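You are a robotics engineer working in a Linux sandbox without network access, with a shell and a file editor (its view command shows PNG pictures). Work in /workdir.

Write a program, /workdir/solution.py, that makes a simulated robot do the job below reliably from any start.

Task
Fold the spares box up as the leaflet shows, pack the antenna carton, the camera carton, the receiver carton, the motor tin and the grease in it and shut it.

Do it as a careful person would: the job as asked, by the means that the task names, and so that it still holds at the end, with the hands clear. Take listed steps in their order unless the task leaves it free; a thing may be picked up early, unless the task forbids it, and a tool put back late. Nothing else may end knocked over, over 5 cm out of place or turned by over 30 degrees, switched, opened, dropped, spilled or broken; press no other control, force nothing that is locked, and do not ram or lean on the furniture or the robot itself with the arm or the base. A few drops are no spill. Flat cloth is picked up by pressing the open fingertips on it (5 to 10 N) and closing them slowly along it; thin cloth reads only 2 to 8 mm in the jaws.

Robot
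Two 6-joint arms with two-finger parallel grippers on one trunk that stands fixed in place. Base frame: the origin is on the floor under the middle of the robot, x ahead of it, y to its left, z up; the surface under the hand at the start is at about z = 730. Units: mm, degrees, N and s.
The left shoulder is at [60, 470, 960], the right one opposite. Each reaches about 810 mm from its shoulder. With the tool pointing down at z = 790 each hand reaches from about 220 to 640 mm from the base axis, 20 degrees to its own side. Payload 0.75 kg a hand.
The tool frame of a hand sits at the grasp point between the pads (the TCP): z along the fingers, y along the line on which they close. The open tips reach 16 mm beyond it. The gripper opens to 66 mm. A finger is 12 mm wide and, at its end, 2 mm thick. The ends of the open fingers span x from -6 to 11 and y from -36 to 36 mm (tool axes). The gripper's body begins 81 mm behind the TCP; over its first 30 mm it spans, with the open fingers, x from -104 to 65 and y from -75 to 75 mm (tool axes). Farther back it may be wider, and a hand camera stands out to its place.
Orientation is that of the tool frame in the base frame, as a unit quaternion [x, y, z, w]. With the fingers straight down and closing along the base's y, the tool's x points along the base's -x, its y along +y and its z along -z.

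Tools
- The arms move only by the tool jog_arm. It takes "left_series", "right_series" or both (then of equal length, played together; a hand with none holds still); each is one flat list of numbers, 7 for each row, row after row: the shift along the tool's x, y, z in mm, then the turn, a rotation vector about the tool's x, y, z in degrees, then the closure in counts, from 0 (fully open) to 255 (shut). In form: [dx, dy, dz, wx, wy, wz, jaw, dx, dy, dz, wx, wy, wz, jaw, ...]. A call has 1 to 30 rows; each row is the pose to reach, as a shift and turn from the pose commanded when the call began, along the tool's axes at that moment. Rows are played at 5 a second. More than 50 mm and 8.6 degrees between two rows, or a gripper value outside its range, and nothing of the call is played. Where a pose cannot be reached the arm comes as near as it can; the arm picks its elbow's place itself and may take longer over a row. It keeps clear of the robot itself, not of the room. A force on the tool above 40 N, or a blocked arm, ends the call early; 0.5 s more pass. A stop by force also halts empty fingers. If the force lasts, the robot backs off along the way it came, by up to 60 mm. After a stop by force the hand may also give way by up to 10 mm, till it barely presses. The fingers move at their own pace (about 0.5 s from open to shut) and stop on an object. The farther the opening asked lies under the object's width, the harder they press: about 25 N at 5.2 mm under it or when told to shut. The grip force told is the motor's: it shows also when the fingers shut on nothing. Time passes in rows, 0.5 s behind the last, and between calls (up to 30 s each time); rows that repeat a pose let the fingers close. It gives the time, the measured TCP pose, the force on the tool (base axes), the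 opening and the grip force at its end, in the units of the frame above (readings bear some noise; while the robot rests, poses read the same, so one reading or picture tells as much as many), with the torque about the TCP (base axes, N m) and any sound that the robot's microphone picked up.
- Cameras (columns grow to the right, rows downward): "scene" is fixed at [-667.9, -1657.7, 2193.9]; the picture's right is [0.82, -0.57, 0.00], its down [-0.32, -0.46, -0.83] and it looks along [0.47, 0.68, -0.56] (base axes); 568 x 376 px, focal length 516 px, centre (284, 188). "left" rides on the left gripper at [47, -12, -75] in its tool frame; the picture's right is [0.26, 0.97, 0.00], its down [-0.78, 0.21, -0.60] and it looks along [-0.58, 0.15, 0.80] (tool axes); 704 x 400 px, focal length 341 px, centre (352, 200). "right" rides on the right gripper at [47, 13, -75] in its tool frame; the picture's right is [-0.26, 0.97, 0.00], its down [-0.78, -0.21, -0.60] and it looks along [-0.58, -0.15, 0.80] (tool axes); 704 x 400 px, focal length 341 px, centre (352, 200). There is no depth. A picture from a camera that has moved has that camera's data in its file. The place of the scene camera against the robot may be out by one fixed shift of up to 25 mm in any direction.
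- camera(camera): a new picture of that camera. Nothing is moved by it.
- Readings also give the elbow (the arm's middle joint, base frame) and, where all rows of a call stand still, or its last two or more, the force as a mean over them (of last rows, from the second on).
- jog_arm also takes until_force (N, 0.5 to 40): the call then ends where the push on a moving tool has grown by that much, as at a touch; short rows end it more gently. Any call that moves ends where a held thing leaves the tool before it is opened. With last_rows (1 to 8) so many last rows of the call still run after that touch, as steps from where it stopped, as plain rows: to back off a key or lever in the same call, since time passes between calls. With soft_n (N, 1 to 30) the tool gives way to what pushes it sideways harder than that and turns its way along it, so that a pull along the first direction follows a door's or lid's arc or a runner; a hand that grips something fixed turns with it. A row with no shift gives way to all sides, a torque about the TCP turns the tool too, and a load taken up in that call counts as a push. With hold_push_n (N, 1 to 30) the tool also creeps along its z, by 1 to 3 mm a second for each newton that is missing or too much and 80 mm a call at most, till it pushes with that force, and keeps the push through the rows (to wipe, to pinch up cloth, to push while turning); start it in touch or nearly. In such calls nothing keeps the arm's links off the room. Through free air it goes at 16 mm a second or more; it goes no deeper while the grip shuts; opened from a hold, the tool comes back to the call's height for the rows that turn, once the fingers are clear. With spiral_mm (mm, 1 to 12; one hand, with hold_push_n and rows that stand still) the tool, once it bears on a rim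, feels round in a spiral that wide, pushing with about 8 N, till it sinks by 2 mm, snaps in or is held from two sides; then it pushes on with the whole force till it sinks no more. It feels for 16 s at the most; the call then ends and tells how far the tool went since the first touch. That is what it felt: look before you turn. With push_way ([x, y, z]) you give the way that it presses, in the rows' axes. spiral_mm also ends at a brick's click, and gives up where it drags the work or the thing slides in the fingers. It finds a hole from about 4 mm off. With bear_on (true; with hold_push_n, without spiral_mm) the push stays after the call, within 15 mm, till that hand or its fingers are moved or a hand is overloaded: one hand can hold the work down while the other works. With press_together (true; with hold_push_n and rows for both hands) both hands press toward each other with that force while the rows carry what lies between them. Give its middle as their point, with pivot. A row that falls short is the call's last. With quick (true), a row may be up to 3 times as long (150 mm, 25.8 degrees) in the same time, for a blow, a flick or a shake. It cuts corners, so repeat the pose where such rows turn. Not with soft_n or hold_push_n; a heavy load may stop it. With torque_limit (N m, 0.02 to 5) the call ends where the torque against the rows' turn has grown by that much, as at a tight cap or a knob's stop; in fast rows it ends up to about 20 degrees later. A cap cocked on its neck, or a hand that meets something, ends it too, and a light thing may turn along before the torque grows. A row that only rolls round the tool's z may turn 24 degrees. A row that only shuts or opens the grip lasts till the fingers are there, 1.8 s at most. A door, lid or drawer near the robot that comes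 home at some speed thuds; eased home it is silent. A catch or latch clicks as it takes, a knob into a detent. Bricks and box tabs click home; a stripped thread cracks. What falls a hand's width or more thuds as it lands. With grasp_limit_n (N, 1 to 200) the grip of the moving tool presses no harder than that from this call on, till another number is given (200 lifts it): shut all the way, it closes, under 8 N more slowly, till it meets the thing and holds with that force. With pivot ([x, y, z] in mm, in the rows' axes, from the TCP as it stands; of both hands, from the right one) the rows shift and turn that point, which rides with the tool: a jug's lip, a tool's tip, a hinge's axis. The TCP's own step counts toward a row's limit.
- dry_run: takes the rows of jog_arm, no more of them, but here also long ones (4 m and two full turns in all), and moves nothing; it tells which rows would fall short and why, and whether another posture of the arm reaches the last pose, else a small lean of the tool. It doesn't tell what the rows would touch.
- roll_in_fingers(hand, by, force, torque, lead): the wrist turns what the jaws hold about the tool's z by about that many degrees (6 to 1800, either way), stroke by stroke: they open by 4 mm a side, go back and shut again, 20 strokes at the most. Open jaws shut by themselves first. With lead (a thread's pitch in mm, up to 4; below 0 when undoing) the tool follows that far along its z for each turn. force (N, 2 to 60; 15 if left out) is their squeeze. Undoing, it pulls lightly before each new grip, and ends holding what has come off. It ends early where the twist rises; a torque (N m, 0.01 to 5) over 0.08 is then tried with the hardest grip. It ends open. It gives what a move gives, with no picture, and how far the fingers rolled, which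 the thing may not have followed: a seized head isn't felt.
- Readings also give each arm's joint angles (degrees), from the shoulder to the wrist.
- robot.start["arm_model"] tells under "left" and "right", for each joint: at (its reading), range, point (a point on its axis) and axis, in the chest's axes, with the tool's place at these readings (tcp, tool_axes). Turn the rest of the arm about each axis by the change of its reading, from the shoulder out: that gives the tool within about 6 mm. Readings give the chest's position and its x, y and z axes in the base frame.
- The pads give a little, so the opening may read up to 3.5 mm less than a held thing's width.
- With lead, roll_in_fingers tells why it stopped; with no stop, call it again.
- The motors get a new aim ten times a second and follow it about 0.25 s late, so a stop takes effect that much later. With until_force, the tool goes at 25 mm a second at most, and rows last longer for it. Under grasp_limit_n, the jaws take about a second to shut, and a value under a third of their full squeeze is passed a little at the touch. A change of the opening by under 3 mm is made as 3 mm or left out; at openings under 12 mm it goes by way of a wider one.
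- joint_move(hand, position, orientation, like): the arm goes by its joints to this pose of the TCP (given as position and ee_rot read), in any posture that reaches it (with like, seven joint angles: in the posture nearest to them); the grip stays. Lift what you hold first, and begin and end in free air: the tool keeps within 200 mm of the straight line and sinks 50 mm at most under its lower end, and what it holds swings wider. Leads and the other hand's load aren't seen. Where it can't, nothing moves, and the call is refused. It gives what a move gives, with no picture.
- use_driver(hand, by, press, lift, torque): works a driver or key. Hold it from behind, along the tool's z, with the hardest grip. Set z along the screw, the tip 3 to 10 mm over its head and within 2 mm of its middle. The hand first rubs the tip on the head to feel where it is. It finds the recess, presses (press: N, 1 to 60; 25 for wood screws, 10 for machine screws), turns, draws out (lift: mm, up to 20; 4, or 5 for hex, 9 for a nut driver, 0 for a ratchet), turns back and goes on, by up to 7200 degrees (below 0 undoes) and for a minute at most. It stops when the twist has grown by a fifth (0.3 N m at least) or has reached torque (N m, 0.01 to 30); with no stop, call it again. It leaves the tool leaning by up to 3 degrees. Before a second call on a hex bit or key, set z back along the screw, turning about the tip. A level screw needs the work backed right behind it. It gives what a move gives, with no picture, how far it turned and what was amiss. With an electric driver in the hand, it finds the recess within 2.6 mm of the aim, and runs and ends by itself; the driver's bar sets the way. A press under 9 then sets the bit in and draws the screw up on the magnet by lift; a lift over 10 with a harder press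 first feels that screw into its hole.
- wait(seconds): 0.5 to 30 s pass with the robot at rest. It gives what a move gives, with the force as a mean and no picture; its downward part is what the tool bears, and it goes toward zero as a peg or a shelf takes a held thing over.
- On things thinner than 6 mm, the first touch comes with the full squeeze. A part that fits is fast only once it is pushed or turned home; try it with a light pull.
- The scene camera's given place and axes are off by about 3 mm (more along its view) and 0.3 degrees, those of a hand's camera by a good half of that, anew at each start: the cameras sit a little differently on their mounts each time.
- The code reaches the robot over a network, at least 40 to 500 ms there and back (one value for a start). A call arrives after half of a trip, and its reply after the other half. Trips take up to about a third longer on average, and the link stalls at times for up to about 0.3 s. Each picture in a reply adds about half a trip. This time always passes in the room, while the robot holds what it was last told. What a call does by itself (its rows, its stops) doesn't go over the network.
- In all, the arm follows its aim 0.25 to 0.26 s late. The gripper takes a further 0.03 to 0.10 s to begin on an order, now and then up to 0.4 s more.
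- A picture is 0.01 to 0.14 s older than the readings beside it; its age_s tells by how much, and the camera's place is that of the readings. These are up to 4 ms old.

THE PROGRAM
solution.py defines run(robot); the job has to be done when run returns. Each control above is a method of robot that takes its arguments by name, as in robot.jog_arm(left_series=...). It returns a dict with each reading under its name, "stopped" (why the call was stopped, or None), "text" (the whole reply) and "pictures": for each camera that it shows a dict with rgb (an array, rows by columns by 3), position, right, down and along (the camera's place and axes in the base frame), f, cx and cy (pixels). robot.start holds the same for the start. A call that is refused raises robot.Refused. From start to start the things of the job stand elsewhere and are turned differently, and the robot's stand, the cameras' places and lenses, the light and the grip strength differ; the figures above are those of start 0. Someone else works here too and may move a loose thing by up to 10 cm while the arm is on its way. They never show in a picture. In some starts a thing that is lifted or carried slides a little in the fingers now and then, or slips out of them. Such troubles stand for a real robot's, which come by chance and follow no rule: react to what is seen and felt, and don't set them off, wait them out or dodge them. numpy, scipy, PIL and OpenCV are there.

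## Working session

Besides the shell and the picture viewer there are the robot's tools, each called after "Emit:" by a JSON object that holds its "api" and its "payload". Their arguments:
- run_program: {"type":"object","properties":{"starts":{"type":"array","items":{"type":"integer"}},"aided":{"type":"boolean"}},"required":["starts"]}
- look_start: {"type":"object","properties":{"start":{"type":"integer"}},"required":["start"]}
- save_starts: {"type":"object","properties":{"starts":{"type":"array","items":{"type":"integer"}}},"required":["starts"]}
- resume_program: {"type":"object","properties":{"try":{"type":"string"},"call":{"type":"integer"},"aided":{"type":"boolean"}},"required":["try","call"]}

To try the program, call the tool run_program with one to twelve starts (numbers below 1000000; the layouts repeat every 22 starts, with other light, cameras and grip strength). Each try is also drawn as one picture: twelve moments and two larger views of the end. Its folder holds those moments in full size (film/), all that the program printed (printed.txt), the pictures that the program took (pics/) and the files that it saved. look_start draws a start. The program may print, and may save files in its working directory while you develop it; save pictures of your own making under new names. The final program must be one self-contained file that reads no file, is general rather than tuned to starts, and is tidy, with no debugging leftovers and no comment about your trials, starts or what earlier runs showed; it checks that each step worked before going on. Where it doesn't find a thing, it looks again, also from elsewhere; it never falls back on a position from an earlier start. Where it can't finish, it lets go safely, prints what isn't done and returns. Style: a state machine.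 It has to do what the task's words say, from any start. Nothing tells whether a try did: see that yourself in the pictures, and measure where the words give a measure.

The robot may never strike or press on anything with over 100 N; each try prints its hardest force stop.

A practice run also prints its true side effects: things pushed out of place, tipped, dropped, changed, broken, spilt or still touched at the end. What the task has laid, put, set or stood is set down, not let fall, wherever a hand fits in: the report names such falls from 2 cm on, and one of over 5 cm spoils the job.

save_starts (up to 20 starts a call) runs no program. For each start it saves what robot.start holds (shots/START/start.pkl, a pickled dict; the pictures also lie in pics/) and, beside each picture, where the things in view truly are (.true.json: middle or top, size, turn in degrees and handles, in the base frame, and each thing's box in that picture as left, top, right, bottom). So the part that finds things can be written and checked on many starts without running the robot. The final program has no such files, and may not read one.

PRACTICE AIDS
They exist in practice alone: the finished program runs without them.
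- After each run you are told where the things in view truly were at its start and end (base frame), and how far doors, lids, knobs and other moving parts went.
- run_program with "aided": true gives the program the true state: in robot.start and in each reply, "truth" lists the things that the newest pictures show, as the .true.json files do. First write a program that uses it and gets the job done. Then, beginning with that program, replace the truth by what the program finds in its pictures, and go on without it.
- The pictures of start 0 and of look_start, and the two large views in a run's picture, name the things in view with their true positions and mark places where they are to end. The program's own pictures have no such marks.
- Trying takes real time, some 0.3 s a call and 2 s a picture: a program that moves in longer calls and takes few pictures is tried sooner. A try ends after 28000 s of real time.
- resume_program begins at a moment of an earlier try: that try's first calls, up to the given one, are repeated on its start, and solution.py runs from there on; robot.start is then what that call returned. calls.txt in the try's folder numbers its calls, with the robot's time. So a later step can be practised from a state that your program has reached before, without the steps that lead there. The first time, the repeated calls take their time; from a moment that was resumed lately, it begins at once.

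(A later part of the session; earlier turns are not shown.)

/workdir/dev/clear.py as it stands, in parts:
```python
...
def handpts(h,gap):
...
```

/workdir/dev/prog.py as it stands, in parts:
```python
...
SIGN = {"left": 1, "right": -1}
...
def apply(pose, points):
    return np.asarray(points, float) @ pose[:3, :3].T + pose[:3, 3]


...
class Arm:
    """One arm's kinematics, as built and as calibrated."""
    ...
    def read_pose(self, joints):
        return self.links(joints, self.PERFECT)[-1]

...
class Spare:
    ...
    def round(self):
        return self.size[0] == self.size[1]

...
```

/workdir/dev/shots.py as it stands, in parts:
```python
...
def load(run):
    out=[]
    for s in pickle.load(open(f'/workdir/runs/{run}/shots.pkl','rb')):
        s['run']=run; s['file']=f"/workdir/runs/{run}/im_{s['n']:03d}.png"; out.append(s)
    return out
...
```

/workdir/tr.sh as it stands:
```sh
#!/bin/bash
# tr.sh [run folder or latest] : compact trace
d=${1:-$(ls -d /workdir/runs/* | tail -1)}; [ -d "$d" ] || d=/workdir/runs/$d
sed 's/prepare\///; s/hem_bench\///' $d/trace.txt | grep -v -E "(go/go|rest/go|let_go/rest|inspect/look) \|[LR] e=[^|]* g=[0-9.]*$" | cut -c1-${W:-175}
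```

```bash
cd /workdir; W=230 ./tr.sh 065_start14 | awk '/== PACK 2/,0' | head -90
```

```text
== PACK 2 at call 510
  #512 fit trust=0.950 0.1s err=[-0.3 -0.2 -0.6] LFE:84/90 RFE:85/90 LBE:97/91 WT:90/94 IW:89/85 FLAP:62/65 LW:95/98
  #512 camera carton [374 -50 733] err=[1.6 -0.4] 0
  #512 receiver carton [284 -49 733] err=[0.7 -0.5] 0
#514 1112s move/approach/go |R e=[-0.1 -0.5 -0.8] F=[-3 0 2] g=65.5
  #515 motor tin [513 -465 730] err=[0.1 -1.4] 0
#516 1114s move/take/go |R e=[1.6 0.3 0.2] F=[-8 0 2] g=61.6
#517 1115s move/take/lower |R e=[1.5 0.2 1.4] F=[2 -0 3] g=61.6
#518 1116s move/take/lower |R e=[-0.3 0.4 0.8] F=[2 0 3] g=61.6
#519 1117s move/take/lower |R e=[-0.4 0.6 -0.6] F=[2 0 2] g=61.6
#520 1119s pack/move/take |R e=[-0.7 0.7 -1.1] F=[0 0 6] g=44.4
#521 1120s pack/move |R e=[-1.4 0.2 -1.5] F=[1 -1 -5] g=44.4 motor=[511 -462 783]@-5
#522 1126s pack/move |R e=[-3.4 -1.2 -3.1] F=[-6 -9 1] g=44.4 box=[305 82 732]@95 camera=[350 63 744]@93 receiver=[262 59 742]@-83 motor=[325 -3 783]@-9/3
#523 1127s move/arrive/lower |R e=[1.9 2.5 1.8] F=[1 1 1] g=44.4 box=[306 85 731]@96 camera=[351 67 743]@94 receiver=[263 61 742]@-83 motor=[331 1 773]@-8/2
#524 1128s move/arrive/lower |R e=[5.9 2.1 9.2] F=[5 6 13] g=44.1 motor=[335 1 766]@-9/2
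#525 1129s move/arrive/lower |R e=[5.3 -3.7 5.3] F=[-1 -2 3] g=33.6 STOPPED stopped in row 3 (right hand): the held thing left the tool; the commanded pose  box=[305 93 731]@97 camera=[351 73 743]@95 receiver=[263 66 742]@-82 moto
PRINT Trouble while trying to pack the spares: stopped in row 3 (right hand): the held thing left the tool; the commanded pose is now the measured one
#526 1130s let_go/put_back |R e=[0.5 -0.3 0.1] F=[0 1 1] g=54.6 box=[305 97 731]@98 camera=[351 77 743]@96 receiver=[263 69 742]@-81 motor=[348 16 741]@1
#527 1132s let_go |R e=[-0.8 -0.7 3.1] F=[0 1 -4] g=54.6
#528 1133s let_go/rest/swing |L e=[-0.3 0.8 5.0] F=[-3 1 -3] g=66.1
#530 1138s let_go/rest/swing |R e=[-3.9 -2.6 5.6] F=[-4 -2 -3] g=54.6
== PACK 3 at call 530
  #532 fit trust=0.000 0.1s err=[-6.3 -156.7 -16.7] LFE:84/90 RFE:85/90 LBE:97/91 WT:90/94 IW:89/85 FLAP:62/65 LW:95/98 RW:96/99
  #532 fit trust=0.941 0.2s err=[0.1 -0.9 -0.3] LS:90/90 RS:89/90 LFE:87/90 RFE:86/90 LBE:97/91 RBE:91/90 FW:91/89 WT:90/94 IW:89/85 FLAP:62/65 LW:95/98 RW:97/99
  #534 fit trust=0.949 0.1s err=[0.8 2.1 -0.5] LFE:84/90 RFE:83/90 LBE:97/91 RBE:94/90 WT:90/94 IW:89/85 FLAP:62/65 LW:95/98
#535 1146s locate/peer/look |R e=[3.6 -2.7 0.0] F=[-9 -12 0] g=65.5
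  #536 motor tin [349 16 730] err=[-0.0 -0.3] 0
#537 1148s locate/peer/look |R e=[-1.5 2.1 0.1] F=[10 12 -2] g=65.5
  #538 motor tin [349 15 730] err=[-0.6 -0.8] 0
== PACK 4 at call 538
#540 1156s bring/carry/go |L e=[-0.2 -0.2 4.9] F=[-0 -1 3] g=35.3 !!left hand out of reach, approached as far as the arm can
PRINT Trouble while trying to pack the spares: left hand out of reach, approached as far as the arm can
#541 1158s let_go |L e=[1.3 -0.5 0.3] F=[1 0 -6] g=35.3
#542 1159s let_go/rest/swing |R e=[-3.2 -2.4 2.5] F=[0 -1 -4] g=65.5
#544 1163s let_go/rest/swing |L e=[-3.6 2.2 2.9] F=[0 1 -5] g=35.3
== PACK 5 at call 544
#545 1167s bring/carry/go |L e=[0.2 -1.1 2.7] F=[0 -2 3] g=35.3
#546 1168s bring/carry/go |L e=[0.0 -0.9 1.4] F=[1 -1 3] g=35.3
#547 1169s bring/carry/go |L e=[-0.1 -0.7 1.2] F=[1 -0 2] g=35.3
#548 1169s bring/carry |L e=[-0.1 -0.6 31.0] F=[-2 -1 3] g=35.3 !!left hand out of reach, approached as far as the arm can
PRINT Trouble while trying to pack the spares: left hand out of reach, approached as far as the arm can
#549 1171s let_go |L e=[-1.1 -0.8 -2.0] F=[0 -1 -5] g=35.3
#550 1172s let_go/rest/swing |R e=[0.1 -0.0 0.1] F=[1 0 -3] g=65.5
#552 1176s let_go/rest/swing |L e=[-4.2 1.3 1.0] F=[0 -1 -6] g=35.3
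== PACK 6 at call 552
#553 1180s bring/carry/go |L e=[0.9 0.3 1.4] F=[-1 -1 3] g=35.3
#554 1181s bring/carry/go |L e=[0.5 1.1 -1.1] F=[-2 5 2] g=35.3
#555 1182s bring/carry/go |L e=[0.3 0.9 -0.7] F=[3 -5 -5] g=35.3
#556 1182s bring/carry |L e=[1.7 -1.7 29.3] F=[1 -1 3] g=35.3 !!left hand out of reach, approached as far as the arm can
PRINT Trouble while trying to pack the spares: left hand out of reach, approached as far as the arm can
#557 1185s let_go |L e=[-0.5 -1.9 2.0] F=[0 -1 -4] g=35.3
#558 1185s let_go/rest/swing |R e=[0.0 0.0 0.0] F=[1 0 -1] g=65.5
#560 1190s let_go/rest/swing |L e=[-4.4 0.9 4.5] F=[-2 0 -4] g=35.3
PRINT Not done: pack the spares; shut the lid
END PACK t=1190 CAL1 CLE5 SID5 EAR7 HEM5 FLA2 WIN3 PAC7
```

```bash
cd /workdir && for r in 1:211 10:82 10:95 10:269; do s=${r%:*}; n=${r#*:}; echo "--- $r"; grep -B5 -A3 "^#$n " runs/065_start$s/trace.txt | cut -c1-260; done
```

```text
--- 1:211
  #206 fit trust=0.990 0.1s err=[-1.0 -0.6 0.2] LBE:97/92
#207 480s ear/go/go |L e=[6.4 -13.7 46.3] F=[4 -7 -2] g=41.0
#208 482s ear/go/go |L e=[1.1 -0.8 1.4] F=[0 0 2] g=34.9
#209 483s ear/go/go |L e=[0.7 -1.1 -0.4] F=[0 -1 3] g=34.9
#210 484s ear/go/go |L e=[-0.7 1.8 -1.6] F=[3 -6 -4] g=34.9
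#211 485s ear |L e=[-0.5 0.8 14.0] F=[-3 4 2] g=34.9 !!left hand out of reach, approached as far as the arm can
PRINT Trouble while trying to fold the ears in: left hand out of reach, approached as far as the arm can
#212 487s let_go |L e=[2.2 -5.9 5.0] F=[1 -1 -4] g=34.9
#213 489s let_go |R e=[-4.0 -6.7 -15.4] F=[5 6 -6] g=0.0 box=[311 -13 731]@2
--- 10:82
#77 183s inspect/look |L e=[-2.2 1.8 0.1] F=[-5 9 -1] g=66.0
  #78 fit trust=0.994 0.0s err=[0.0 -0.4 -0.6]
#79 186s let_go/rest/go |L e=[0.1 -1.9 0.6] F=[8 -2 -0] g=66.0
#80 189s bring/drag/go |L e=[-0.5 1.7 0.3] F=[1 -2 3] g=0.0
#81 193s bring/drag/go |R e=[-4.5 -0.6 1.8] F=[1 1 2] g=0.0
#82 194s prepare/bring/drag |L e=[-2.9 3.7 3.4] F=[-5 3 3] g=0.0 |R e=[-5.1 -1.5 8.6] F=[-2 -4 3] g=0.0 !!right hand out of reach, approached as far as the arm can
PRINT Trouble while trying to fold the sides up: right hand out of reach, approached as far as the arm can
#83 196s let_go |L e=[7.2 -7.4 3.3] F=[5 -5 -4] g=0.0
#84 198s let_go |R e=[0.3 4.0 3.7] F=[3 9 -5] g=0.0
--- 10:95
  #90 fit trust=0.992 0.0s err=[0.4 0.7 -0.6]
#91 215s let_go/rest/go |R e=[-0.6 -1.4 -4.3] F=[7 4 0] g=66.0
#92 218s bring/drag/go |L e=[0.2 0.8 2.4] F=[1 -1 2] g=0.0
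#93 222s bring/drag/go |R e=[2.1 2.5 0.8] F=[-0 -0 3] g=0.0
#94 224s prepare/bring/drag |L e=[-1.2 1.0 1.0] F=[-6 6 12] g=0.0 |R e=[1.5 1.7 3.5] F=[-1 -1 3] g=0.0
#95 224s bring/drag/press |R e=[1.4 1.7 3.3] F=[-1 -2 2] g=0.0 !!right hand out of reach, approached as far as the arm can
PRINT Trouble while trying to fold the sides up: right hand out of reach, approached as far as the arm can
#96 227s let_go |L e=[1.8 -4.9 -3.6] F=[5 -4 -6] g=0.0 box=[308 105 732]@-30
#97 229s let_go |R e=[-0.4 2.7 3.8] F=[2 9 -3] g=0.0
--- 10:269
  #264 fit trust=0.990 0.1s err=[0.1 0.0 -0.3] LBE:98/92 RBE:97/92
#265 614s ear/go/go |R e=[7.7 11.9 45.8] F=[3 8 -3] g=38.4
#266 616s ear/go/go |R e=[-0.6 -0.9 1.2] F=[1 1 3] g=35.6
#267 617s ear/go/go |R e=[-1.0 -1.9 -1.0] F=[-3 -7 2] g=35.6
#268 618s ear/go/go |R e=[-1.1 -1.8 -0.8] F=[-2 -6 1] g=35.6
#269 619s ear |R e=[-0.0 -0.1 4.3] F=[-3 -5 3] g=35.6 !!right hand out of reach, approached as far as the arm can
PRINT Trouble while trying to fold the ears in: right hand out of reach, approached as far as the arm can
#270 621s let_go |L e=[-6.6 5.3 -11.2] F=[3 -6 -5] g=0.0 box=[321 12 731]@-3
#271 623s let_go |R e=[0.3 6.8 4.3] F=[2 6 -4] g=35.6
```

View /workdir/runs/065_start14/film.png

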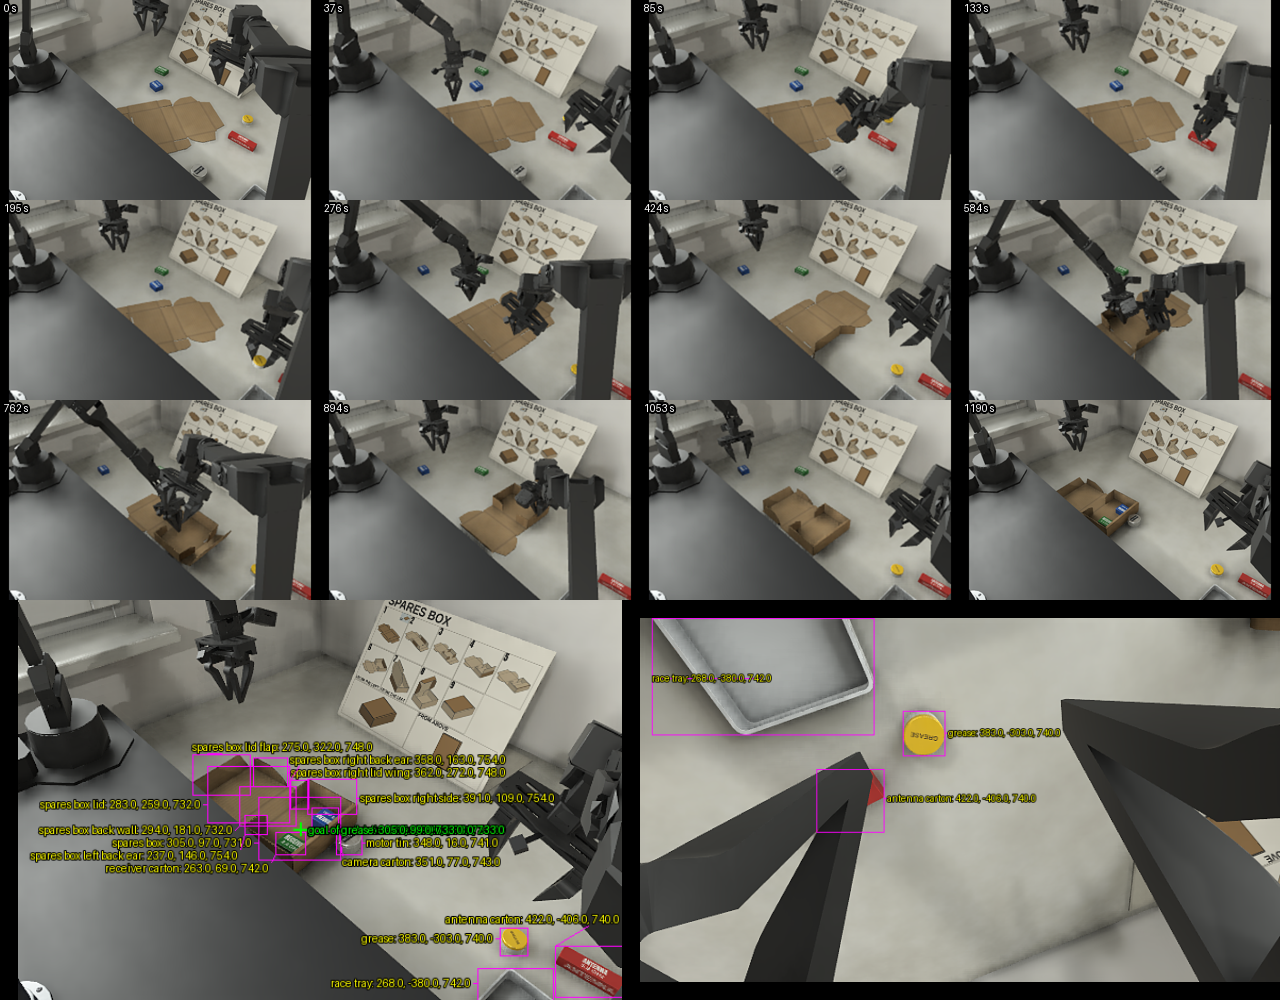

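```bash
cd /workdir && for r in 065_start5:504 065_start8:552 065_start16:499 065_start9:53; do s=${r%:*}; n=${r#*:}; echo "--- $r"; grep -B4 -A2 "^#$n " runs/$s/trace.txt | cut -c1-200; done; grep -h -B1 "not well" runs/059*/trace.txt | cut -c1-200
```

```text
--- 065_start5:504
#500 1090s move/take/go |L e=[-1.0 -2.0 -2.8] F=[-8 2 3] g=50.2
#501 1091s move/take/lower |L e=[1.7 -0.1 1.3] F=[1 0 2] g=50.2 receiver=[460 316 739]@92
#502 1092s move/take/lower |L e=[0.6 0.1 0.0] F=[3 -2 2] g=50.2
#503 1093s move/take/lower |L e=[-2.3 0.9 -1.2] F=[-0 -0 2] g=50.2
#504 1095s pack/move/take |L e=[-1.4 0.7 -1.3] F=[-5 -0 2] g=22.1
PRINT Trouble while trying to pack the spares: the receiver carton is not well in the fingers
#505 1096s let_go/put_back |L e=[-0.0 -0.0 -0.3] F=[1 -1 2] g=43.2
--- 065_start8:552
#548 1257s move/take/go |R e=[1.9 -0.7 1.6] F=[-8 1 2] g=61.8
#549 1258s move/take/lower |R e=[0.3 0.3 0.8] F=[2 0 2] g=61.8 motor=[451 -478 741]@-43
#550 1260s move/take/lower |R e=[0.5 -0.6 0.6] F=[2 0 3] g=61.8 motor=[429 -495 741]@-42
#551 1261s move/take/lower |R e=[-0.3 -0.3 0.6] F=[0 -1 2] g=61.8
#552 1263s pack/move/take |R e=[-0.4 0.1 -0.3] F=[-0 -1 2] g=33.8
PRINT Trouble while trying to pack the spares: the motor tin is not well in the fingers
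#553 1264s let_go/put_back |R e=[-0.2 1.0 -0.0] F=[-1 -0 3] g=54.8
--- 065_start16:499
#495 1180s move/take/go |L e=[-1.3 -2.7 0.7] F=[-9 2 2] g=49.5 receiver=[633 338 739]@-61
#496 1181s move/take/lower |L e=[-1.3 2.9 -1.1] F=[-1 1 2] g=49.5
#497 1182s move/take/lower |L e=[1.5 2.0 -0.5] F=[2 -0 3] g=49.5
#498 1184s move/take/lower |L e=[1.6 -1.8 1.5] F=[0 0 4] g=49.5 receiver=[635 338 739]@-62
#499 1186s pack/move/take |L e=[0.9 -2.0 0.2] F=[3 -1 3] g=21.4
PRINT Trouble while trying to pack the spares: the receiver carton is not well in the fingers
#500 1187s let_go/put_back |L e=[-1.0 -0.9 -2.1] F=[1 -0 2] g=43.6
--- 065_start9:53
#49 140s move/take/go |R e=[0.5 -0.7 -1.2] F=[-11 -10 1] g=39.8 antenna=[481 -103 740]@34
#50 141s move/take/lower |R e=[-0.6 -1.3 -1.9] F=[-3 -3 4] g=39.8
#51 142s move/take/lower |R e=[1.0 -0.0 1.6] F=[-10 -9 2] g=39.8
#52 144s move/take/lower |R e=[1.2 0.1 -0.1] F=[-10 -9 2] g=39.8
#53 146s park/move/take |R e=[2.0 1.1 -0.5] F=[-1 -1 2] g=11.7
PRINT Trouble while trying to make room for folding: the antenna carton is not well in the fingers
#54 147s let_go/put_back |R e=[0.4 0.3 -0.1] F=[-9 -8 2] g=32.6
#68 164s park/move |R e=[-2.4 0.8 -3.0] F=[-11 -9 2] g=33.8
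PRINT Trouble while trying to make room for folding: the motor tin is not well in the fingers
--
#742 1615s pack/move |R e=[-0.8 1.6 -1.3] F=[1 0 2] g=11.9
PRINT Trouble while trying to pack the spares: the antenna carton is not well in the fingers
```

```bash
cd /workdir && cat > /tmp/j.py <<'EOF'
import pickle,numpy as np,sys
np.set_printoptions(precision=1,suppress=True,linewidth=200)
for s,ns in (('14',(540,547,548,555,556)),('1',(210,211)),('10',(81,82,94,95,268,269))):
    J=pickle.load(open(f'/workdir/runs/065_start{s}/joints.pkl','rb'))
    for j in J:
        if j[0] in ns: print(s,j[0],j[1],'sent',j[2],'now',j[3],'aim',j[8])
EOF
python /tmp/j.py; grep -n -E "^ *(540|548|556)\b" runs/065_start14/calls.txt | cut -c1-600; head -c 600 runs/065_start14/calls.txt
```

```text
14 540 left sent [ 68.8  28.  102.6  -3.5  48.8 -15.2] now [ 68.8  27.6 102.6  -3.4  49.7 -15.5] aim [ 68.8  28.2 102.7  -3.4  49.  -15.1]
14 547 left sent [ 68.7  28.3 102.9  -3.   48.5 -14.9] now [ 68.9  28.1 102.6  -3.5  49.1 -15.2] aim [ 68.8  28.2 102.7  -3.4  49.  -15.1]
14 548 left sent [ 68.6  32.1 103.4  -3.   44.2 -14.9] now [ 68.9  28.1 102.7  -3.5  49.  -15.2] aim [ 68.7  32.  103.2  -3.4  44.7 -15.1]
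14 555 left sent [ 68.9  26.6 102.5  -3.5  48.7 -14.8] now [ 68.7  28.3 102.8  -3.5  49.  -15.1] aim [ 68.8  28.2 102.7  -3.4  49.  -15.1]
14 556 left sent [ 68.9  31.8 103.1  -3.6  44.5 -14.8] now [ 68.7  28.2 102.8  -3.6  48.1 -14.9] aim [ 68.7  32.  103.2  -3.4  44.7 -15.1]
1 210 left sent [  64.5   21.3  114.5    5.1   36.1 -161. ] now [  64.2   22.9  114.6    5.4   36.2 -161.4] aim [  64.3   22.7  114.6    5.4   35.8 -161.5]
1 211 left sent [  64.8   26.5  113.3    5.9   31.8 -161.7] now [  64.6   24.5  114.3    5.1   34.3 -161. ] aim [  64.5   26.7  114.2    5.9   32.2 -161.9]
10 81 right sent [69.1 43.  84.6  2.9 39.8 64.8] now [69.3 42.9 85.1  2.8 40.2 65.2] aim [68.9 43.4 84.5  2.6 40.2 65. ]
10 82 left sent [ 38.1  31.  112.3  14.3  30.4  24.1] now [ 38.   30.  113.9  13.6  31.5  24.7] aim [ 38.1  30.8 113.4  14.   30.4  24.3]
10 82 right sent [69.1 44.5 83.7  2.9 38.7 64.6] now [69.3 43.2 85.1  2.8 40.1 65.1] aim [68.9 44.6 84.4  2.8 39.1 64.8]
10 94 left sent [ 38.1  30.9 112.9  14.4  29.9  23.8] now [ 38.1  30.5 113.5  13.4  30.9  24.9] aim [ 38.   30.8 113.4  14.   30.4  24.1]
10 94 right sent [68.9 44.2 83.9  3.  38.7 64.6] now [68.7 44.5 83.7  2.9 39.7 64.9] aim [68.9 44.7 84.1  2.7 39.2 64.8]
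10 95 right sent [68.9 44.6 84.1  3.  38.7 64.6] now [68.7 44.6 83.7  2.9 39.6 64.9] aim [68.9 44.7 84.1  2.7 39.2 64.8]
10 268 right sent [  65.5   23.2  113.2    1.6   33.5 -155.7] now [  65.5   23.3  114.1    1.6   33.3 -155.8] aim [  65.4   23.4  113.9    1.8   33.3 -156. ]
10 269 right sent [  65.7   27.1  112.6    2.5   29.4 -156.3] now [  65.6   26.6  113.6    1.9   30.2 -156.1] aim [  65.6   27.3  113.5    2.2   29.7 -156.3]
540:540 1156.3 s jog_arm
548:548 1169.4 s jog_arm
556:556 1182.5 s jog_arm
1 1.3 s joint_move
2 2.7 s joint_move
3 4.5 s jog_arm
4 7.7 s jog_arm
5 7.8 s camera
6 9.8 s jog_arm
7 9.9 s camera
8 13.3 s jog_arm
9 13.4 s camera
10 18.3 s jog_arm
11 18.4 s camera
12 23.7 s jog_arm
13 23.8 s camera
14 29.9 s jog_arm
15 30.0 s camera
16 36.8 s jog_arm
17 43.0 s jog_arm
18 43.1 s camera
19 47.7 s jog_arm
20 47.8 s camera
21 54.6 s jog_arm
22 56.2 s jog_arm
23 56.3 s camera
24 60.7 s jog_arm
25 64.3 s jog_arm
26 64.4 s camera
27 67.8 s jog_arm
28 67.9 s camera
29 72.6 s jog_arm
30 72.7 s camera
31 78.1 s jog_arm
32 78.2 s camera
33 84.9 s jog_arm
34 85.0 s camera
35 91.9 s jo
```

```bash
cd /workdir && cat dev/clear.py | head -60; cat > /tmp/j.py <<'EOF'
import pickle,numpy as np,sys,glob,re
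sys.path.insert(0,'/workdir/dev')
from prog import *
from clear import handpts
np.set_printoptions(precision=1,suppress=True,linewidth=200)
HP={h:handpts(h,36) for h in SIGN}
res=[]
for d in sorted(glob.glob('/workdir/runs/065_*'))+sorted(glob.glob('/workdir/runs/059_*')):
    J=pickle.load(open(d+'/joints.pkl','rb'))
    bad={int(l[1:].split()[0]):l for l in open(d+'/trace.txt') if '!!' in l}
    for j in J:
        arm=Arm(j[1]); out=[]
        for q in (j[2],j[3]):
            p=apply(arm.read_pose(q),HP[j[1]])
            dd=np.linalg.norm(np.maximum(np.c_[p[:,0]-170,p[:,2]-833,780-p[:,2]],0),axis=1); k=dd.argmin(); out+= [dd[k],p[k],HP[j[1]][k]]
        isbad=j[0] in bad and '!!'+j[1] in bad[j[0]]
        if out[0]<22 or isbad: res.append((out[0],d[-11:],j[0],j[1],j[7],isbad,out))
for r in sorted(res,key=lambda r:r[0])[:60]: print(f'{r[0]:.1f}',r[1],r[2],r[3],r[4],'BAD' if r[5] else '   ',r[6][1],r[6][2],f'now {r[6][3]:.1f}')
print([ (round(r[0],1),r[1],r[2]) for r in res if r[5]])
EOF
python /tmp/j.py
```

```text
import numpy as np
from kin import *
def boxpts(lo,hi,s=6):
    ax=[np.linspace(l,h,max(2,int((h-l)/s)+1)) for l,h in zip(lo,hi)]
    P=np.stack(np.meshgrid(*ax,indexing='ij'),-1).reshape(-1,3)
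    return P[((P==lo)|(P==hi)).any(1)]
def handpts(h,gap):
    P=[]
    for z in np.r_[np.arange(17,-48,-3.),-55,-62,-70]:
        t=min(1,(17-z)/64)
        for s in (1,-1):
            Q=boxpts(np.array([-2-25*t,gap/2+5*t,z]),np.array([9+22*t,gap/2+2+24*t,z]),4); Q[:,1]*=s; P.append(Q)
    c=-12 if h=='left' else 12
    for lo,hi in (([-23,-77,-98],[25,77,-72]),([-104,-22,-145],[-55,22,-95]),([47,c-18,-90],[66,c+18,-67]),([-35,-35,-210],[35,35,-98])):
        P.append(boxpts(np.array(lo,float),np.array(hi,float)))
    return np.vstack(P)
def gapbetween(A,B):
    from scipy.spatial import cKDTree
    d,i=cKDTree(A).query(B); k=d.argmin(); return d[k],B[k]
1.1 /059_start3 445 right prepare/bring/carry     [160.  -78.8 834.1] [ 25.  77. -72.] now 5.0
1.9 065_start14 556 left bring/carry BAD [171.9 105.8 832. ] [ 31. -44. -62.] now 8.5
2.1 065_start14 548 left bring/carry BAD [172.1 107.7 829.2] [ 31. -44. -62.] now 8.1
2.1 065_start10 81 right bring/drag/go     [172.1  39.7 829.2] [ 66.  30. -67.] now 0.1
3.0 065_start10 82 right prepare/bring/drag BAD [172.9  33.7 833.6] [ 66.   24.  -82.3] now 0.0
3.1 /059_start3 524 right bring/carry     [159.9 -43.5 836.1] [ 25.  77. -72.] now 4.7
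4.1 065_start10 95 right bring/drag/press BAD [174.1  36.9 832.2] [ 66.   30.  -82.3] now 5.7
5.0 /065_start1 211 left ear BAD [175.   87.7 832. ] [-27.  44. -55.] now 3.6
5.2 065_start10 94 right prepare/bring/drag     [175.2  40.6 829.8] [ 66.   30.  -74.7] now 5.9
5.5 065_start10 93 right bring/drag/go     [175.5  42.2 830.7] [ 66.  30. -67.] now 7.0
5.6 059_start19 371 right prepare/bring/carry     [169.5 -86.6 838.6] [ 25.   70.8 -72. ] now 11.4
6.5 065_start10 111 right bring/drag/press     [176.5  31.  832.4] [ 66.  30. -90.] now 7.3
7.2 065_start14 547 left bring/carry/go     [177.  103.9 834.7] [ 27.6 -40.2 -37. ] now 8.1
7.3 065_start10 269 right ear BAD [177.3 -77.8 829.2] [-27. -44. -55.] now 5.4
7.6 065_start10 110 right bring/drag/press     [177.6  34.6 829.9] [ 66.   30.  -82.3] now 7.1
7.8 065_start14 546 left bring/carry/go     [177.4 103.6 835.5] [ 27.6 -40.2 -37. ] now 8.3
8.2 065_start10 300 right ear     [177.8 -92.8 835.4] [-27. -44. -62.] now 6.8
8.2 065_start10 106 right bring/drag/go     [178.2  37.  830.4] [ 66.  30. -67.] now 7.7
8.2 059_start13 522 right prepare/bring/carry     [169.4 -37.6 841.2] [-23.  77. -72.] now 14.0
8.5 059_start19 565 right back_the_box/bring/carry     [173.7 -53.8 840.7] [ 25.  77. -72.] now 14.1
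8.6 059_start19 566 right back_the_box/bring/carry     [168.6 -47.5 841.6] [ 25.   70.8 -72. ] now 13.2
8.6 065_start10 107 right prepare/bring/drag     [178.4  36.7 834.9] [ 66.   30.  -82.3] now 6.9
8.9 /059_start2 264 right ear     [ 178.9 -101.5  829.4] [-27. -44. -55.] now 8.2
8.9 065_start14 545 left bring/carry/go     [178.  103.4 837. ] [ 27.6 -40.2 -37. ] now 9.2
8.9 065_start14 553 left bring/carry/go     [178.  103.4 837. ] [ 27.6 -40.2 -37. ] now 9.3
8.9 065_start14 540 left bring/carry/go BAD [178.  103.4 837. ] [ 27.6 -40.2 -37. ] now 9.7
9.0 /065_start1 209 left ear/go/go     [177.4  94.1 838.2] [-24.3  41.4 -40. ] now 9.0
9.1 065_start10 435 right prepare/bring/carry     [164.2 -73.7 842.1] [ 25.  77. -72.] now 6.1
9.4 065_start14 554 left bring/carry/go     [178.4 101.1 837.3] [ 27.6 -40.2 -37. ] now 8.1
9.6 065_start14 253 left ear     [179.6 105.4 832.6] [-27.  44. -62.] now 7.6
9.6 /065_start9 206 left ear     [179.6  87.8 828.8] [-27.  44. -55.] now 9.3
9.7 /059_start2 386 right prepare/bring/carry     [164.3 -38.4 842.7] [-23.  77. -72.] now 7.5
9.9 /059_start3 325 right ear     [171.6 -80.9 842.8] [-23.  -64.7 -72. ] now 10.8
9.9 /065_start1 243 left ear     [179.9  99.1 830.5] [-27.  44. -55.] now 8.8
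10.0 065_start14 12 left calibrate/look     [178.7 138.8 837.9] [  9. -18.  17.] now 9.5
10.2 065_start10 266 right ear/go/go     [177.7 -85.2 839.7] [-25.4 -42.5 -43. ] now 9.7
10.2 /065_start1 208 left ear/go/go     [179.5  92.6 836.8] [-23.1  40.2 -37. ] now 10.4
10.2 /059_start4 207 left ear     [171.5 105.3 843.1] [-23.   58.5 -72. ] now 6.4
10.3 065_start10 553 right bring/carry     [161.  -35.7 843.3] [ 25.  77. -72.] now 5.2
10.4 /059_start2 262 right ear/go/go     [ 179.7 -109.   836.9] [-25.4 -42.5 -43. ] now 10.4
10.4 /059_start8 473 right prepare/bring/carry     [167.8 -70.2 843.4] [ 25.   70.8 -72. ] now 14.7
10.7 059_start19 446 right bring/carry     [170.4 -45.9 843.7] [ 25.   70.8 -72. ] now 13.7
11.0 065_start16 389 right prepare/bring/carry     [170.5 -79.1 844. ] [ 25.  77. -72.] now 8.3
11.1 065_start12 401 right prepare/bring/carry     [168.8 -41.6 844.1] [-23.  77. -72.] now 8.6
11.1 /065_start9 205 left ear/go/go     [179.4  94.4 838.9] [-25.4  42.5 -43. ] now 11.4
11.2 065_start14 250 left ear/go/go     [179.2 111.  839.3] [-26.6  43.6 -46. ] now 12.0
11.4 065_start10 297 right ear/go/go     [ 179.1 -100.9  839.9] [-25.4 -42.5 -43. ] now 12.2
11.4 /059_start4 204 left ear/go/go     [180.7 123.8 836.8] [-26.6  43.6 -46. ] now 12.5
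11.4 /059_start8 631 right bring/carry     [176.8 -19.7 842.2] [-23.  77. -72.] now 17.3
11.7 /059_start4 242 right ear     [181.7 -91.  832. ] [-27. -44. -55.] now 10.3
11.8 /059_start3 322 right ear/go/go     [ 181.4 -104.8  836. ] [-26.6 -43.6 -46. ] now 15.8
11.8 /065_start1 428 right prepare/bring/carry     [168.6 -42.1 844.8] [-23.  77. -72.] now 7.9
11.8 065_start10 267 right ear/go/go     [179.2 -83.3 840.4] [-25.4 -42.5 -43. ] now 8.4
11.8 059_start13 624 right bring/carry     [165.    1.3 844.8] [-23.  77. -72.] now 14.3
12.0 065_start12 250 right ear     [ 172.4 -104.9  844.7] [-23.  -64.7 -72. ] now 8.9
12.0 065_start12 490 right bring/carry     [163.8  -6.3 845. ] [-23.  77. -72.] now 6.1
12.1 /065_start1 241 left ear/go/go     [180.7 104.8 838.6] [-24.3  41.4 -40. ] now 11.0
12.2 /065_start1 277 right ear     [ 182.2 -103.5  830.5] [-27. -44. -55.] now 10.5
12.2 /065_start6 371 right prepare/bring/carry     [169.3 -83.8 845.2] [ 25.  77. -72.] now 9.9
12.4 065_start14 409 right prepare/bring/carry     [170.1 -32.9 845.4] [-23.  77. -72.] now 9.4
[(np.float64(5.0), '/065_start1', 211), (np.float64(3.0), '065_start10', 82), (np.float64(4.1), '065_start10', 95), (np.float64(7.3), '065_start10', 269), (np.float64(8.9), '065_start14', 540), (np.float64(2.1), '065_start14', 548), (np.float64(1.9), '065_start14', 556)]
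```

```bash
cd /workdir && for s in 5 10; do echo "--- $s"; W=190 ./tr.sh 065_start$s | awk '/== FLAP 0/,/== PACK 0/' | grep -E "==|pry/push_on|sweep\b.*\|.*[A-Z]=|fit" | cut -c1-190; done
```

```text
--- 5
== FLAP 0 at call 324
  #335 fit trust=0.993 0.1s err=[0.5 -0.2 0.7] LS:84/90 LFE:83/90 RFE:84/90 LBE:98/92 WT:90/95 IW:89/84
#343 757s flap/pry/push_on |L e=[-2.8 -2.2 1.5] F=[-7 20 6] g=26.2 |R e=[2.2 0.2 0.4] F=[-2 -14 24] g=0.0
#344 763s flap/pry/push_on |L e=[-12.1 -19.3 3.7] F=[5 -5 -6] g=24.0 |R e=[2.4 1.2 0.1] F=[-2 -10 24] g=0.0
#345 766s flap/pry/push_on |L e=[-0.2 -0.7 0.7] F=[6 -5 -6] g=24.0 |R e=[2.5 1.4 0.1] F=[0 2 23] g=0.0
== FLAP 1 at call 345
  #347 fit trust=0.987 0.2s err=[-0.3 1.2 0.8] LS:86/90 LFE:83/90 RFE:84/90 LBE:98/92 WT:90/95 IW:89/84 FLAP:17/0
#355 779s flap/pry/push_on |L e=[-3.1 -2.4 1.3] F=[-3 17 3] g=25.9 |R e=[2.4 1.4 0.1] F=[-5 -15 25] g=0.0
#356 785s flap/pry/push_on |L e=[-12.6 -18.4 4.2] F=[6 -5 -5] g=23.8 |R e=[2.3 2.4 0.1] F=[1 -7 22] g=0.0
#357 787s flap/pry/push_on |L e=[-1.7 0.0 1.5] F=[5 -4 -6] g=23.8 |R e=[2.3 2.2 0.1] F=[3 4 23] g=0.0
== FLAP 2 at call 357
  #359 fit trust=0.987 0.2s err=[0.0 0.1 0.8] LS:86/90 LFE:83/90 RFE:84/90 LBE:98/92 WT:90/95 IW:89/84 FLAP:19/0
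#363 797s flap/pry/push_on |L e=[-0.9 -2.4 0.5] F=[-3 17 4] g=25.9 |R e=[2.2 2.2 0.1] F=[-1 -11 25] g=0.0
#364 803s flap/pry/push_on |L e=[-13.0 -19.0 2.6] F=[5 -5 -6] g=24.0 |R e=[2.2 2.2 0.1] F=[-4 -11 23] g=0.0 FLAP=5
#365 806s flap/pry/push_on |L e=[-1.2 -0.4 -1.0] F=[5 -4 -6] g=24.0 |R e=[2.4 2.0 0.0] F=[-3 -2 23] g=0.0
== FLAP 3 at call 365
  #367 fit trust=0.990 0.3s err=[-0.0 -0.2 0.8] LS:85/90 LFE:83/90 RFE:84/90 LBE:98/92 WT:90/95 IW:89/84 FLAP:16/5
#372 816s flap/pry/push_on |L e=[0.1 -2.9 0.7] F=[-2 16 5] g=26.2 |R e=[2.3 2.1 0.1] F=[-1 -10 23] g=0.0
#373 822s flap/pry/push_on |L e=[-7.9 -14.1 0.3] F=[7 -4 -9] g=24.6 |R e=[2.4 2.3 0.1] F=[1 -7 24] g=0.0 FLAP=66
#374 825s flap/pry/push_on |L e=[1.2 -1.1 -0.5] F=[5 -5 -6] g=23.8 |R e=[2.5 2.1 0.1] F=[1 2 23] g=0.0 FLAP=32
== FLAP 4 at call 374
  #376 fit trust=0.991 0.3s err=[-0.0 -0.6 0.6] LS:86/90 LFE:83/90 RFE:84/90 LBE:98/92 WT:90/95 IW:89/84 FLAP:34/32
#382 836s flap/pry/push_on |L e=[-10.1 -19.1 2.2] F=[-3 8 4] g=25.1 |R e=[2.3 2.3 0.2] F=[-1 -10 24] g=0.0 FLAP=46
#383 838s flap/pry/push_on |L e=[-2.6 -6.2 -1.4] F=[5 -6 -3] g=24.6 |R e=[2.4 2.2 0.1] F=[3 6 20] g=0.0 FLAP=14
#384 840s sweep/go/go |L e=[-2.2 -2.1 -1.0] F=[-4 2 4] g=0.0 FLAP=21
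#387 848s flap/sweep |L e=[-2.2 -3.0 -1.3] F=[-2 6 5] g=0.0 FLAP=127
#388 852s flap/sweep |L e=[-1.2 0.1 -1.6] F=[6 -4 -6] g=0.0 FLAP=65
== FLAP 5 at call 388
  #390 fit trust=0.990 0.3s err=[-0.7 0.2 0.6] LS:86/90 LFE:83/90 RFE:84/90 LBE:98/91 WT:90/95 IW:89/84 FLAP:66/65
== WINGS 0 at call 390
  #401 fit trust=0.996 0.1s err=[0.2 -0.3 0.2] LFE:83/90 RFE:84/90 LBE:98/91 WT:90/94 IW:89/85
  #409 fit trust=0.997 0.1s err=[0.7 0.9 0.4] LFE:83/90 RFE:84/90 LBE:98/91 WT:90/94 IW:89/85
#416 911s wing/pry/push_on |L e=[1.6 -2.7 1.6] F=[-4 15 24] g=0.0 |R e=[-1.8 0.7 0.1] F=[-3 -18 5] g=31.9
#417 918s wing/pry/push_on |L e=[1.8 -3.1 1.6] F=[-4 12 21] g=0.0 |R e=[-2.1 7.8 6.8] F=[4 -4 5] g=30.5 LW=61
#418 920s wing/pry/push_on |L e=[1.7 -3.1 1.5] F=[-3 6 24] g=0.0 |R e=[-2.5 1.3 -1.2] F=[5 6 -4] g=29.7 LW=28
== WINGS 1 at call 418
  #420 fit trust=0.990 0.3s err=[-1.3 -0.2 0.4] LFE:83/90 RFE:84/90 LBE:98/91 FW:87/89 WT:90/94 IW:89/85 LW:53/28
#428 934s wing/pry/push_on |L e=[2.0 -3.9 1.5] F=[-0 10 21] g=0.0 |R e=[-8.5 13.6 2.8] F=[-1 -7 2] g=30.2 LW=40
#429 936s wing/pry/push_on |L e=[1.9 -3.6 1.4] F=[0 1 23] g=0.0 |R e=[-2.1 2.8 -0.8] F=[5 6 -4] g=30.0 LW=24
#433 946s wing/sweep |R e=[-2.3 1.8 -2.6] F=[-2 -5 4] g=17.3 LW=153
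#434 948s sweep/press/press |R e=[-2.3 2.0 -2.7] F=[-2 -3 6] g=14.3 LW=157
#435 949s sweep/press/press |R e=[-2.3 1.1 -2.6] F=[-1 -2 6] g=14.0 LW=161
#436 950s sweep/press/press |R e=[-2.7 0.5 -3.6] F=[-1 -2 7] g=14.0 LW=165
#437 950s sweep/press/press |R e=[-2.8 -0.3 -4.1] F=[-1 -2 7] g=14.0 LW=170
#438 951s sweep/press/press |R e=[-2.8 -0.5 -3.8] F=[-4 -8 12] g=14.3 LW=172
#439 952s sweep/press/press |R e=[-2.6 -0.7 -2.1] F=[-7 -12 19] g=14.6
#440 953s sweep/press/press |R e=[-2.4 -1.2 0.0] F=[-8 -15 24] g=14.9
#441 957s wing/sweep |R e=[-1.6 -0.9 -3.1] F=[-0 -0 -5] g=51.0 LW=100
== WINGS 2 at call 441
  #443 fit trust=0.998 0.3s err=[0.1 0.3 0.4] LFE:83/90 RFE:84/90 LBE:98/91 FW:87/89 WT:90/94 IW:89/85 LW:97/100
  #452 fit trust=0.997 0.1s err=[0.2 -2.1 0.1] LFE:83/90 RFE:84/90 LBE:98/91 FW:86/89 WT:90/94 IW:89/85 LW:97/100
#458 989s wing/pry/push_on |L e=[0.9 -0.6 0.3] F=[-4 19 9] g=32.1 |R e=[2.6 1.2 -0.2] F=[-2 -12 25] g=0.0
#459 995s wing/pry/push_on |L e=[0.9 1.1 -2.2] F=[3 8 4] g=32.1 |R e=[2.7 1.3 -0.3] F=[-2 -13 27] g=0.0 RW=39
#460 997s wing/pry/push_on |L e=[-0.5 -0.0 -2.7] F=[5 -5 -6] g=30.5 |R e=[2.7 1.3 -0.2] F=[-0 -4 24] g=0.0 RW=15
#462 1006s wing/sweep |L e=[-1.1 -2.5 -1.7] F=[-3 5 6] g=17.6 RW=152
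#463 1007s sweep/press/press |L e=[-1.2 -2.7 -1.6] F=[-3 3 5] g=14.3 RW=156
#464 1008s sweep/press/press |L e=[-1.6 -2.2 -1.8] F=[-2 4 6] g=14.3 RW=159
#465 1009s sweep/press/press |L e=[-1.5 -1.2 -2.6] F=[-2 4 5] g=14.3 RW=164
#466 1010s sweep/press/press |L e=[-1.8 -1.2 -2.5] F=[-1 3 5] g=14.6 RW=167
#467 1010s sweep/press/press |L e=[-1.7 -0.8 -2.7] F=[-1 3 6] g=14.3 RW=171
#468 1011s sweep/press/press |L e=[-2.0 -0.2 -1.5] F=[-4 7 10] g=14.3 RW=172
#469 1012s sweep/press/press |L e=[-1.8 0.0 0.2] F=[-6 12 19] g=14.6
#470 1016s wing/sweep |L e=[2.6 0.2 -1.4] F=[1 -2 -6] g=48.9 RW=100
== WINGS 3 at call 470
  #472 fit trust=0.997 0.3s err=[0.4 -0.8 0.0] LFE:83/90 RFE:84/90 LBE:98/91 WT:91/94 IW:89/85 LW:97/100 RW:98/100
== PACK 0 at call 472
--- 10
== FLAP 0 at call 383
  #394 fit trust=0.992 0.1s err=[0.7 -0.1 -0.6] LS:86/90 LFE:84/90 RFE:83/90 LBE:98/92 RBE:99/92 WT:90/94 IW:89/85
#400 916s flap/pry/push_on |L e=[-1.2 -1.5 0.3] F=[-4 20 8] g=26.4 |R e=[0.4 1.8 1.5] F=[-3 -14 26] g=0.0
#401 922s flap/pry/push_on |L e=[-14.3 -19.0 1.7] F=[5 -4 -6] g=24.0 |R e=[0.4 2.5 1.4] F=[-2 -11 25] g=0.0 FLAP=4
#402 924s flap/pry/push_on |L e=[-1.6 -0.1 -1.1] F=[5 -4 -5] g=24.0 |R e=[0.3 2.3 1.3] F=[-5 -7 26] g=0.0
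== FLAP 1 at call 402
  #404 fit trust=0.990 0.3s err=[0.1 0.4 -0.4] LS:85/90 LFE:84/90 RFE:83/90 LBE:98/92 RBE:99/92 WT:90/94 IW:89/85 FLAP:15/4
#411 938s flap/pry/push_on |L e=[-0.0 -1.4 0.4] F=[-3 18 6] g=26.0 |R e=[0.6 2.7 1.3] F=[-0 -10 25] g=0.0
#412 944s flap/pry/push_on |L e=[-8.0 -12.7 0.3] F=[7 -3 -8] g=24.4 |R e=[0.5 2.9 1.5] F=[-1 -8 22] g=0.0 FLAP=64
#413 946s flap/pry/push_on |L e=[-0.1 -0.6 0.6] F=[5 -4 -5] g=24.0 |R e=[0.5 2.6 1.3] F=[-1 -1 24] g=0.0 FLAP=32
== FLAP 2 at call 413
  #415 fit trust=0.992 0.2s err=[0.1 0.1 -0.5] LS:85/90 LFE:84/90 RFE:83/90 LBE:98/92 RBE:99/92 WT:90/94 IW:89/85 FLAP:33/32
#420 957s flap/pry/push_on |L e=[-7.7 -17.2 3.6] F=[-1 6 2] g=24.8 |R e=[0.4 3.1 1.5] F=[1 -9 23] g=0.0 FLAP=46
#421 959s flap/pry/push_on |L e=[-1.0 -2.2 0.1] F=[6 -6 -5] g=24.4 |R e=[0.4 2.7 1.3] F=[-3 -6 26] g=0.0 FLAP=19
#422 961s sweep/go/go |L e=[0.0 0.0 1.7] F=[-4 3 4] g=0.0 FLAP=22
#425 969s flap/sweep |L e=[-2.3 -3.3 -1.8] F=[-4 5 5] g=0.0 FLAP=130
#426 973s flap/sweep |L e=[-1.1 -0.7 -1.4] F=[5 -3 -5] g=0.0 FLAP=68
== FLAP 3 at call 426
  #428 fit trust=0.992 0.2s err=[0.4 0.4 -0.5] LS:85/90 LFE:84/90 RFE:83/90 LBE:98/92 RBE:99/92 WT:90/94 IW:89/85 FLAP:68/68
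== WINGS 0 at call 428
  #440 fit trust=0.995 0.1s err=[-1.0 -1.1 -0.7] LFE:84/90 RFE:83/90 LBE:98/92 RBE:99/92 WT:90/94 IW:89/85
  #448 fit trust=0.995 0.1s err=[-0.5 0.3 -0.6] LFE:84/90 RFE:83/90 LBE:98/92 RBE:99/92 WT:90/94 IW:89/85
#456 1037s wing/pry/push_on |L e=[3.0 -1.7 0.6] F=[-4 15 24] g=0.0 |R e=[0.5 1.4 1.3] F=[-3 -18 2] g=32.4
#457 1043s wing/pry/push_on |L e=[3.1 -4.8 0.7] F=[-1 9 21] g=0.0 |R e=[-9.7 14.8 5.5] F=[4 6 -4] g=30.4 box=[473 0 732]@181
#458 1046s wing/pry/push_on |L e=[3.2 -4.8 0.8] F=[-1 2 23] g=0.0 |R e=[1.3 0.4 0.9] F=[5 6 -4] g=30.4
== WINGS 1 at call 458
  #460 fit trust=0.995 0.2s err=[0.1 0.7 -0.5] LFE:84/90 RFE:83/90 LBE:98/92 RBE:99/92 FW:87/89 WT:90/94 IW:89/85 LW:-0/0
#467 1059s wing/pry/push_on |L e=[3.3 -5.0 0.7] F=[-2 12 22] g=0.0 |R e=[0.5 1.0 0.4] F=[-4 -19 2] g=32.0
#468 1066s wing/pry/push_on |L e=[3.0 -5.5 0.8] F=[-1 7 18] g=0.0 |R e=[-10.4 16.5 5.0] F=[4 6 -4] g=30.4 LW=5
#469 1068s wing/pry/push_on |L e=[3.1 -5.5 0.7] F=[2 -3 20] g=0.0 |R e=[1.7 1.5 -0.7] F=[5 6 -6] g=30.4
== WINGS 2 at call 469
  #471 fit trust=0.996 0.2s err=[-0.3 0.6 -0.4] LFE:84/90 RFE:83/90 LBE:98/92 RBE:99/92 FW:85/89 WT:90/94 IW:89/85 LW:5/5
#478 1082s wing/pry/push_on |L e=[2.9 -5.2 0.7] F=[4 4 19] g=0.0 |R e=[-2.2 1.6 0.9] F=[-4 -17 3] g=32.0
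#479 1088s wing/pry/push_on |L e=[2.9 -5.1 0.6] F=[0 8 21] g=0.0 |R e=[-6.4 8.0 -1.9] F=[6 4 -6] g=30.4 LW=57
#480 1090s wing/pry/push_on |L e=[2.8 -5.1 0.7] F=[0 0 20] g=0.0 |R e=[-1.7 -0.9 -0.3] F=[5 6 -5] g=30.0 LW=26
== WINGS 3 at call 480
  #482 fit trust=0.992 0.2s err=[-0.3 -0.4 -0.6] LFE:84/90 RFE:83/90 LBE:98/92 RBE:99/92 FW:85/89 WT:90/94 IW:89/85 LW:53/26
#488 1103s wing/pry/push_on |L e=[2.9 -5.5 0.7] F=[-0 9 21] g=0.0 |R e=[-7.4 13.4 2.6] F=[-2 -7 2] g=31.2 LW=38
#489 1105s wing/pry/push_on |L e=[2.9 -5.4 0.7] F=[-1 1 22] g=0.0 |R e=[-1.8 1.4 -1.6] F=[4 6 -4] g=30.4 LW=19
#490 1107s sweep/go/go |R e=[0.8 -2.0 -2.0] F=[-3 -4 4] g=49.6 LW=20
#493 1115s wing/sweep |R e=[-1.3 4.9 1.2] F=[-1 -3 6] g=18.0 LW=149
#494 1117s sweep/press/press |R e=[-1.5 5.2 1.2] F=[1 -1 4] g=14.8 LW=153
#495 1118s sweep/press/press |R e=[-2.4 3.6 -0.8] F=[-1 -3 6] g=14.4 LW=158
#496 1119s sweep/press/press |R e=[-2.6 2.3 -1.6] F=[-3 -5 5] g=14.4 LW=162
#497 1120s sweep/press/press |R e=[-2.6 1.8 -2.6] F=[-2 -3 5] g=14.4 LW=168
#498 1120s sweep/press/press |R e=[-2.8 1.4 -2.5] F=[-2 -4 6] g=14.4 LW=171
#499 1122s sweep/press/press |R e=[-2.7 1.2 -1.5] F=[-5 -7 11] g=14.8 LW=172
#500 1122s sweep/press/press |R e=[-2.6 1.2 0.4] F=[-6 -10 18] g=15.6
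#501 1127s wing/sweep |R e=[-0.0 -1.7 0.7] F=[2 1 -5] g=48.4 LW=100
== WINGS 4 at call 501
  #503 fit trust=0.995 0.2s err=[-0.1 -0.1 0.3] RS:93/90 LFE:84/90 RFE:83/90 LBE:98/92 RBE:99/92 FW:86/89 WT:90/94 IW:89/85 LW:97/100
  #512 fit trust=0.996 0.0s err=[0.1 -2.8 -0.2] LFE:84/90 RFE:83/90 LBE:98/92 RBE:99/92 WT:90/94 IW:89/85 LW:97/100
#520 1162s wing/pry/push_on |L e=[0.8 -0.6 0.2] F=[-2 19 4] g=32.0 |R e=[1.7 2.7 1.5] F=[-3 -15 21] g=0.0
#521 1168s wing/pry/push_on |L e=[0.3 -11.1 8.6] F=[7 0 2] g=30.4 |R e=[1.9 3.8 1.3] F=[-1 -11 20] g=0.0 RW=66
#522 1170s wing/pry/push_on |L e=[1.1 -1.7 1.0] F=[4 -5 -4] g=30.0 |R e=[1.8 3.9 1.3] F=[-0 1 16] g=0.0 RW=31
== WINGS 5 at call 522
  #524 fit trust=0.992 0.3s err=[-0.2 -0.1 -0.1] LFE:84/90 RFE:83/90 LBE:98/92 RBE:99/92 FW:86/89 WT:90/94 IW:89/85 LW:97/100 RW:53/31
#530 1183s wing/pry/push_on |L e=[-9.0 -16.5 3.6] F=[-1 8 2] g=30.8 |R e=[2.0 4.5 1.6] F=[-1 -9 16] g=0.0 RW=46
#531 1185s wing/pry/push_on |L e=[-1.2 -2.4 -0.8] F=[4 -7 -4] g=30.4 |R e=[1.9 4.4 1.5] F=[-1 1 16] g=0.0 box=[474 2 732]@181 RW=26
#535 1196s wing/sweep |L e=[-4.0 -4.3 1.1] F=[-2 4 6] g=18.0 RW=150
#536 1197s sweep/press/press |L e=[-4.2 -4.4 1.1] F=[-3 5 6] g=14.8 RW=153
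#537 1198s sweep/press/press |L e=[-4.4 -3.9 0.7] F=[-1 3 6] g=14.8 RW=156
#538 1199s sweep/press/press |L e=[-4.6 -3.4 -0.4] F=[-3 3 6] g=14.8 RW=161
#539 1200s sweep/press/press |L e=[-4.6 -3.2 -1.2] F=[-3 4 5] g=14.8 RW=166
#540 1201s sweep/press/press |L e=[-4.6 -2.1 -1.1] F=[-3 3 6] g=14.8 RW=169
#541 1202s sweep/press/press |L e=[-4.7 -1.9 -1.2] F=[-5 6 8] g=14.8 RW=172
#542 1203s sweep/press/press |L e=[-4.5 -1.8 0.6] F=[-6 10 16] g=15.2
#543 1207s wing/sweep |L e=[-1.3 0.4 0.1] F=[-1 -0 -6] g=48.8 RW=99
== WINGS 6 at call 543
  #545 fit trust=0.996 0.2s err=[0.5 -0.1 -1.0] LFE:84/90 RFE:83/90 LBE:98/92 RBE:99/92 WT:90/94 IW:89/85 LW:97/100 RW:97/99
== PACK 0 at call 545
```

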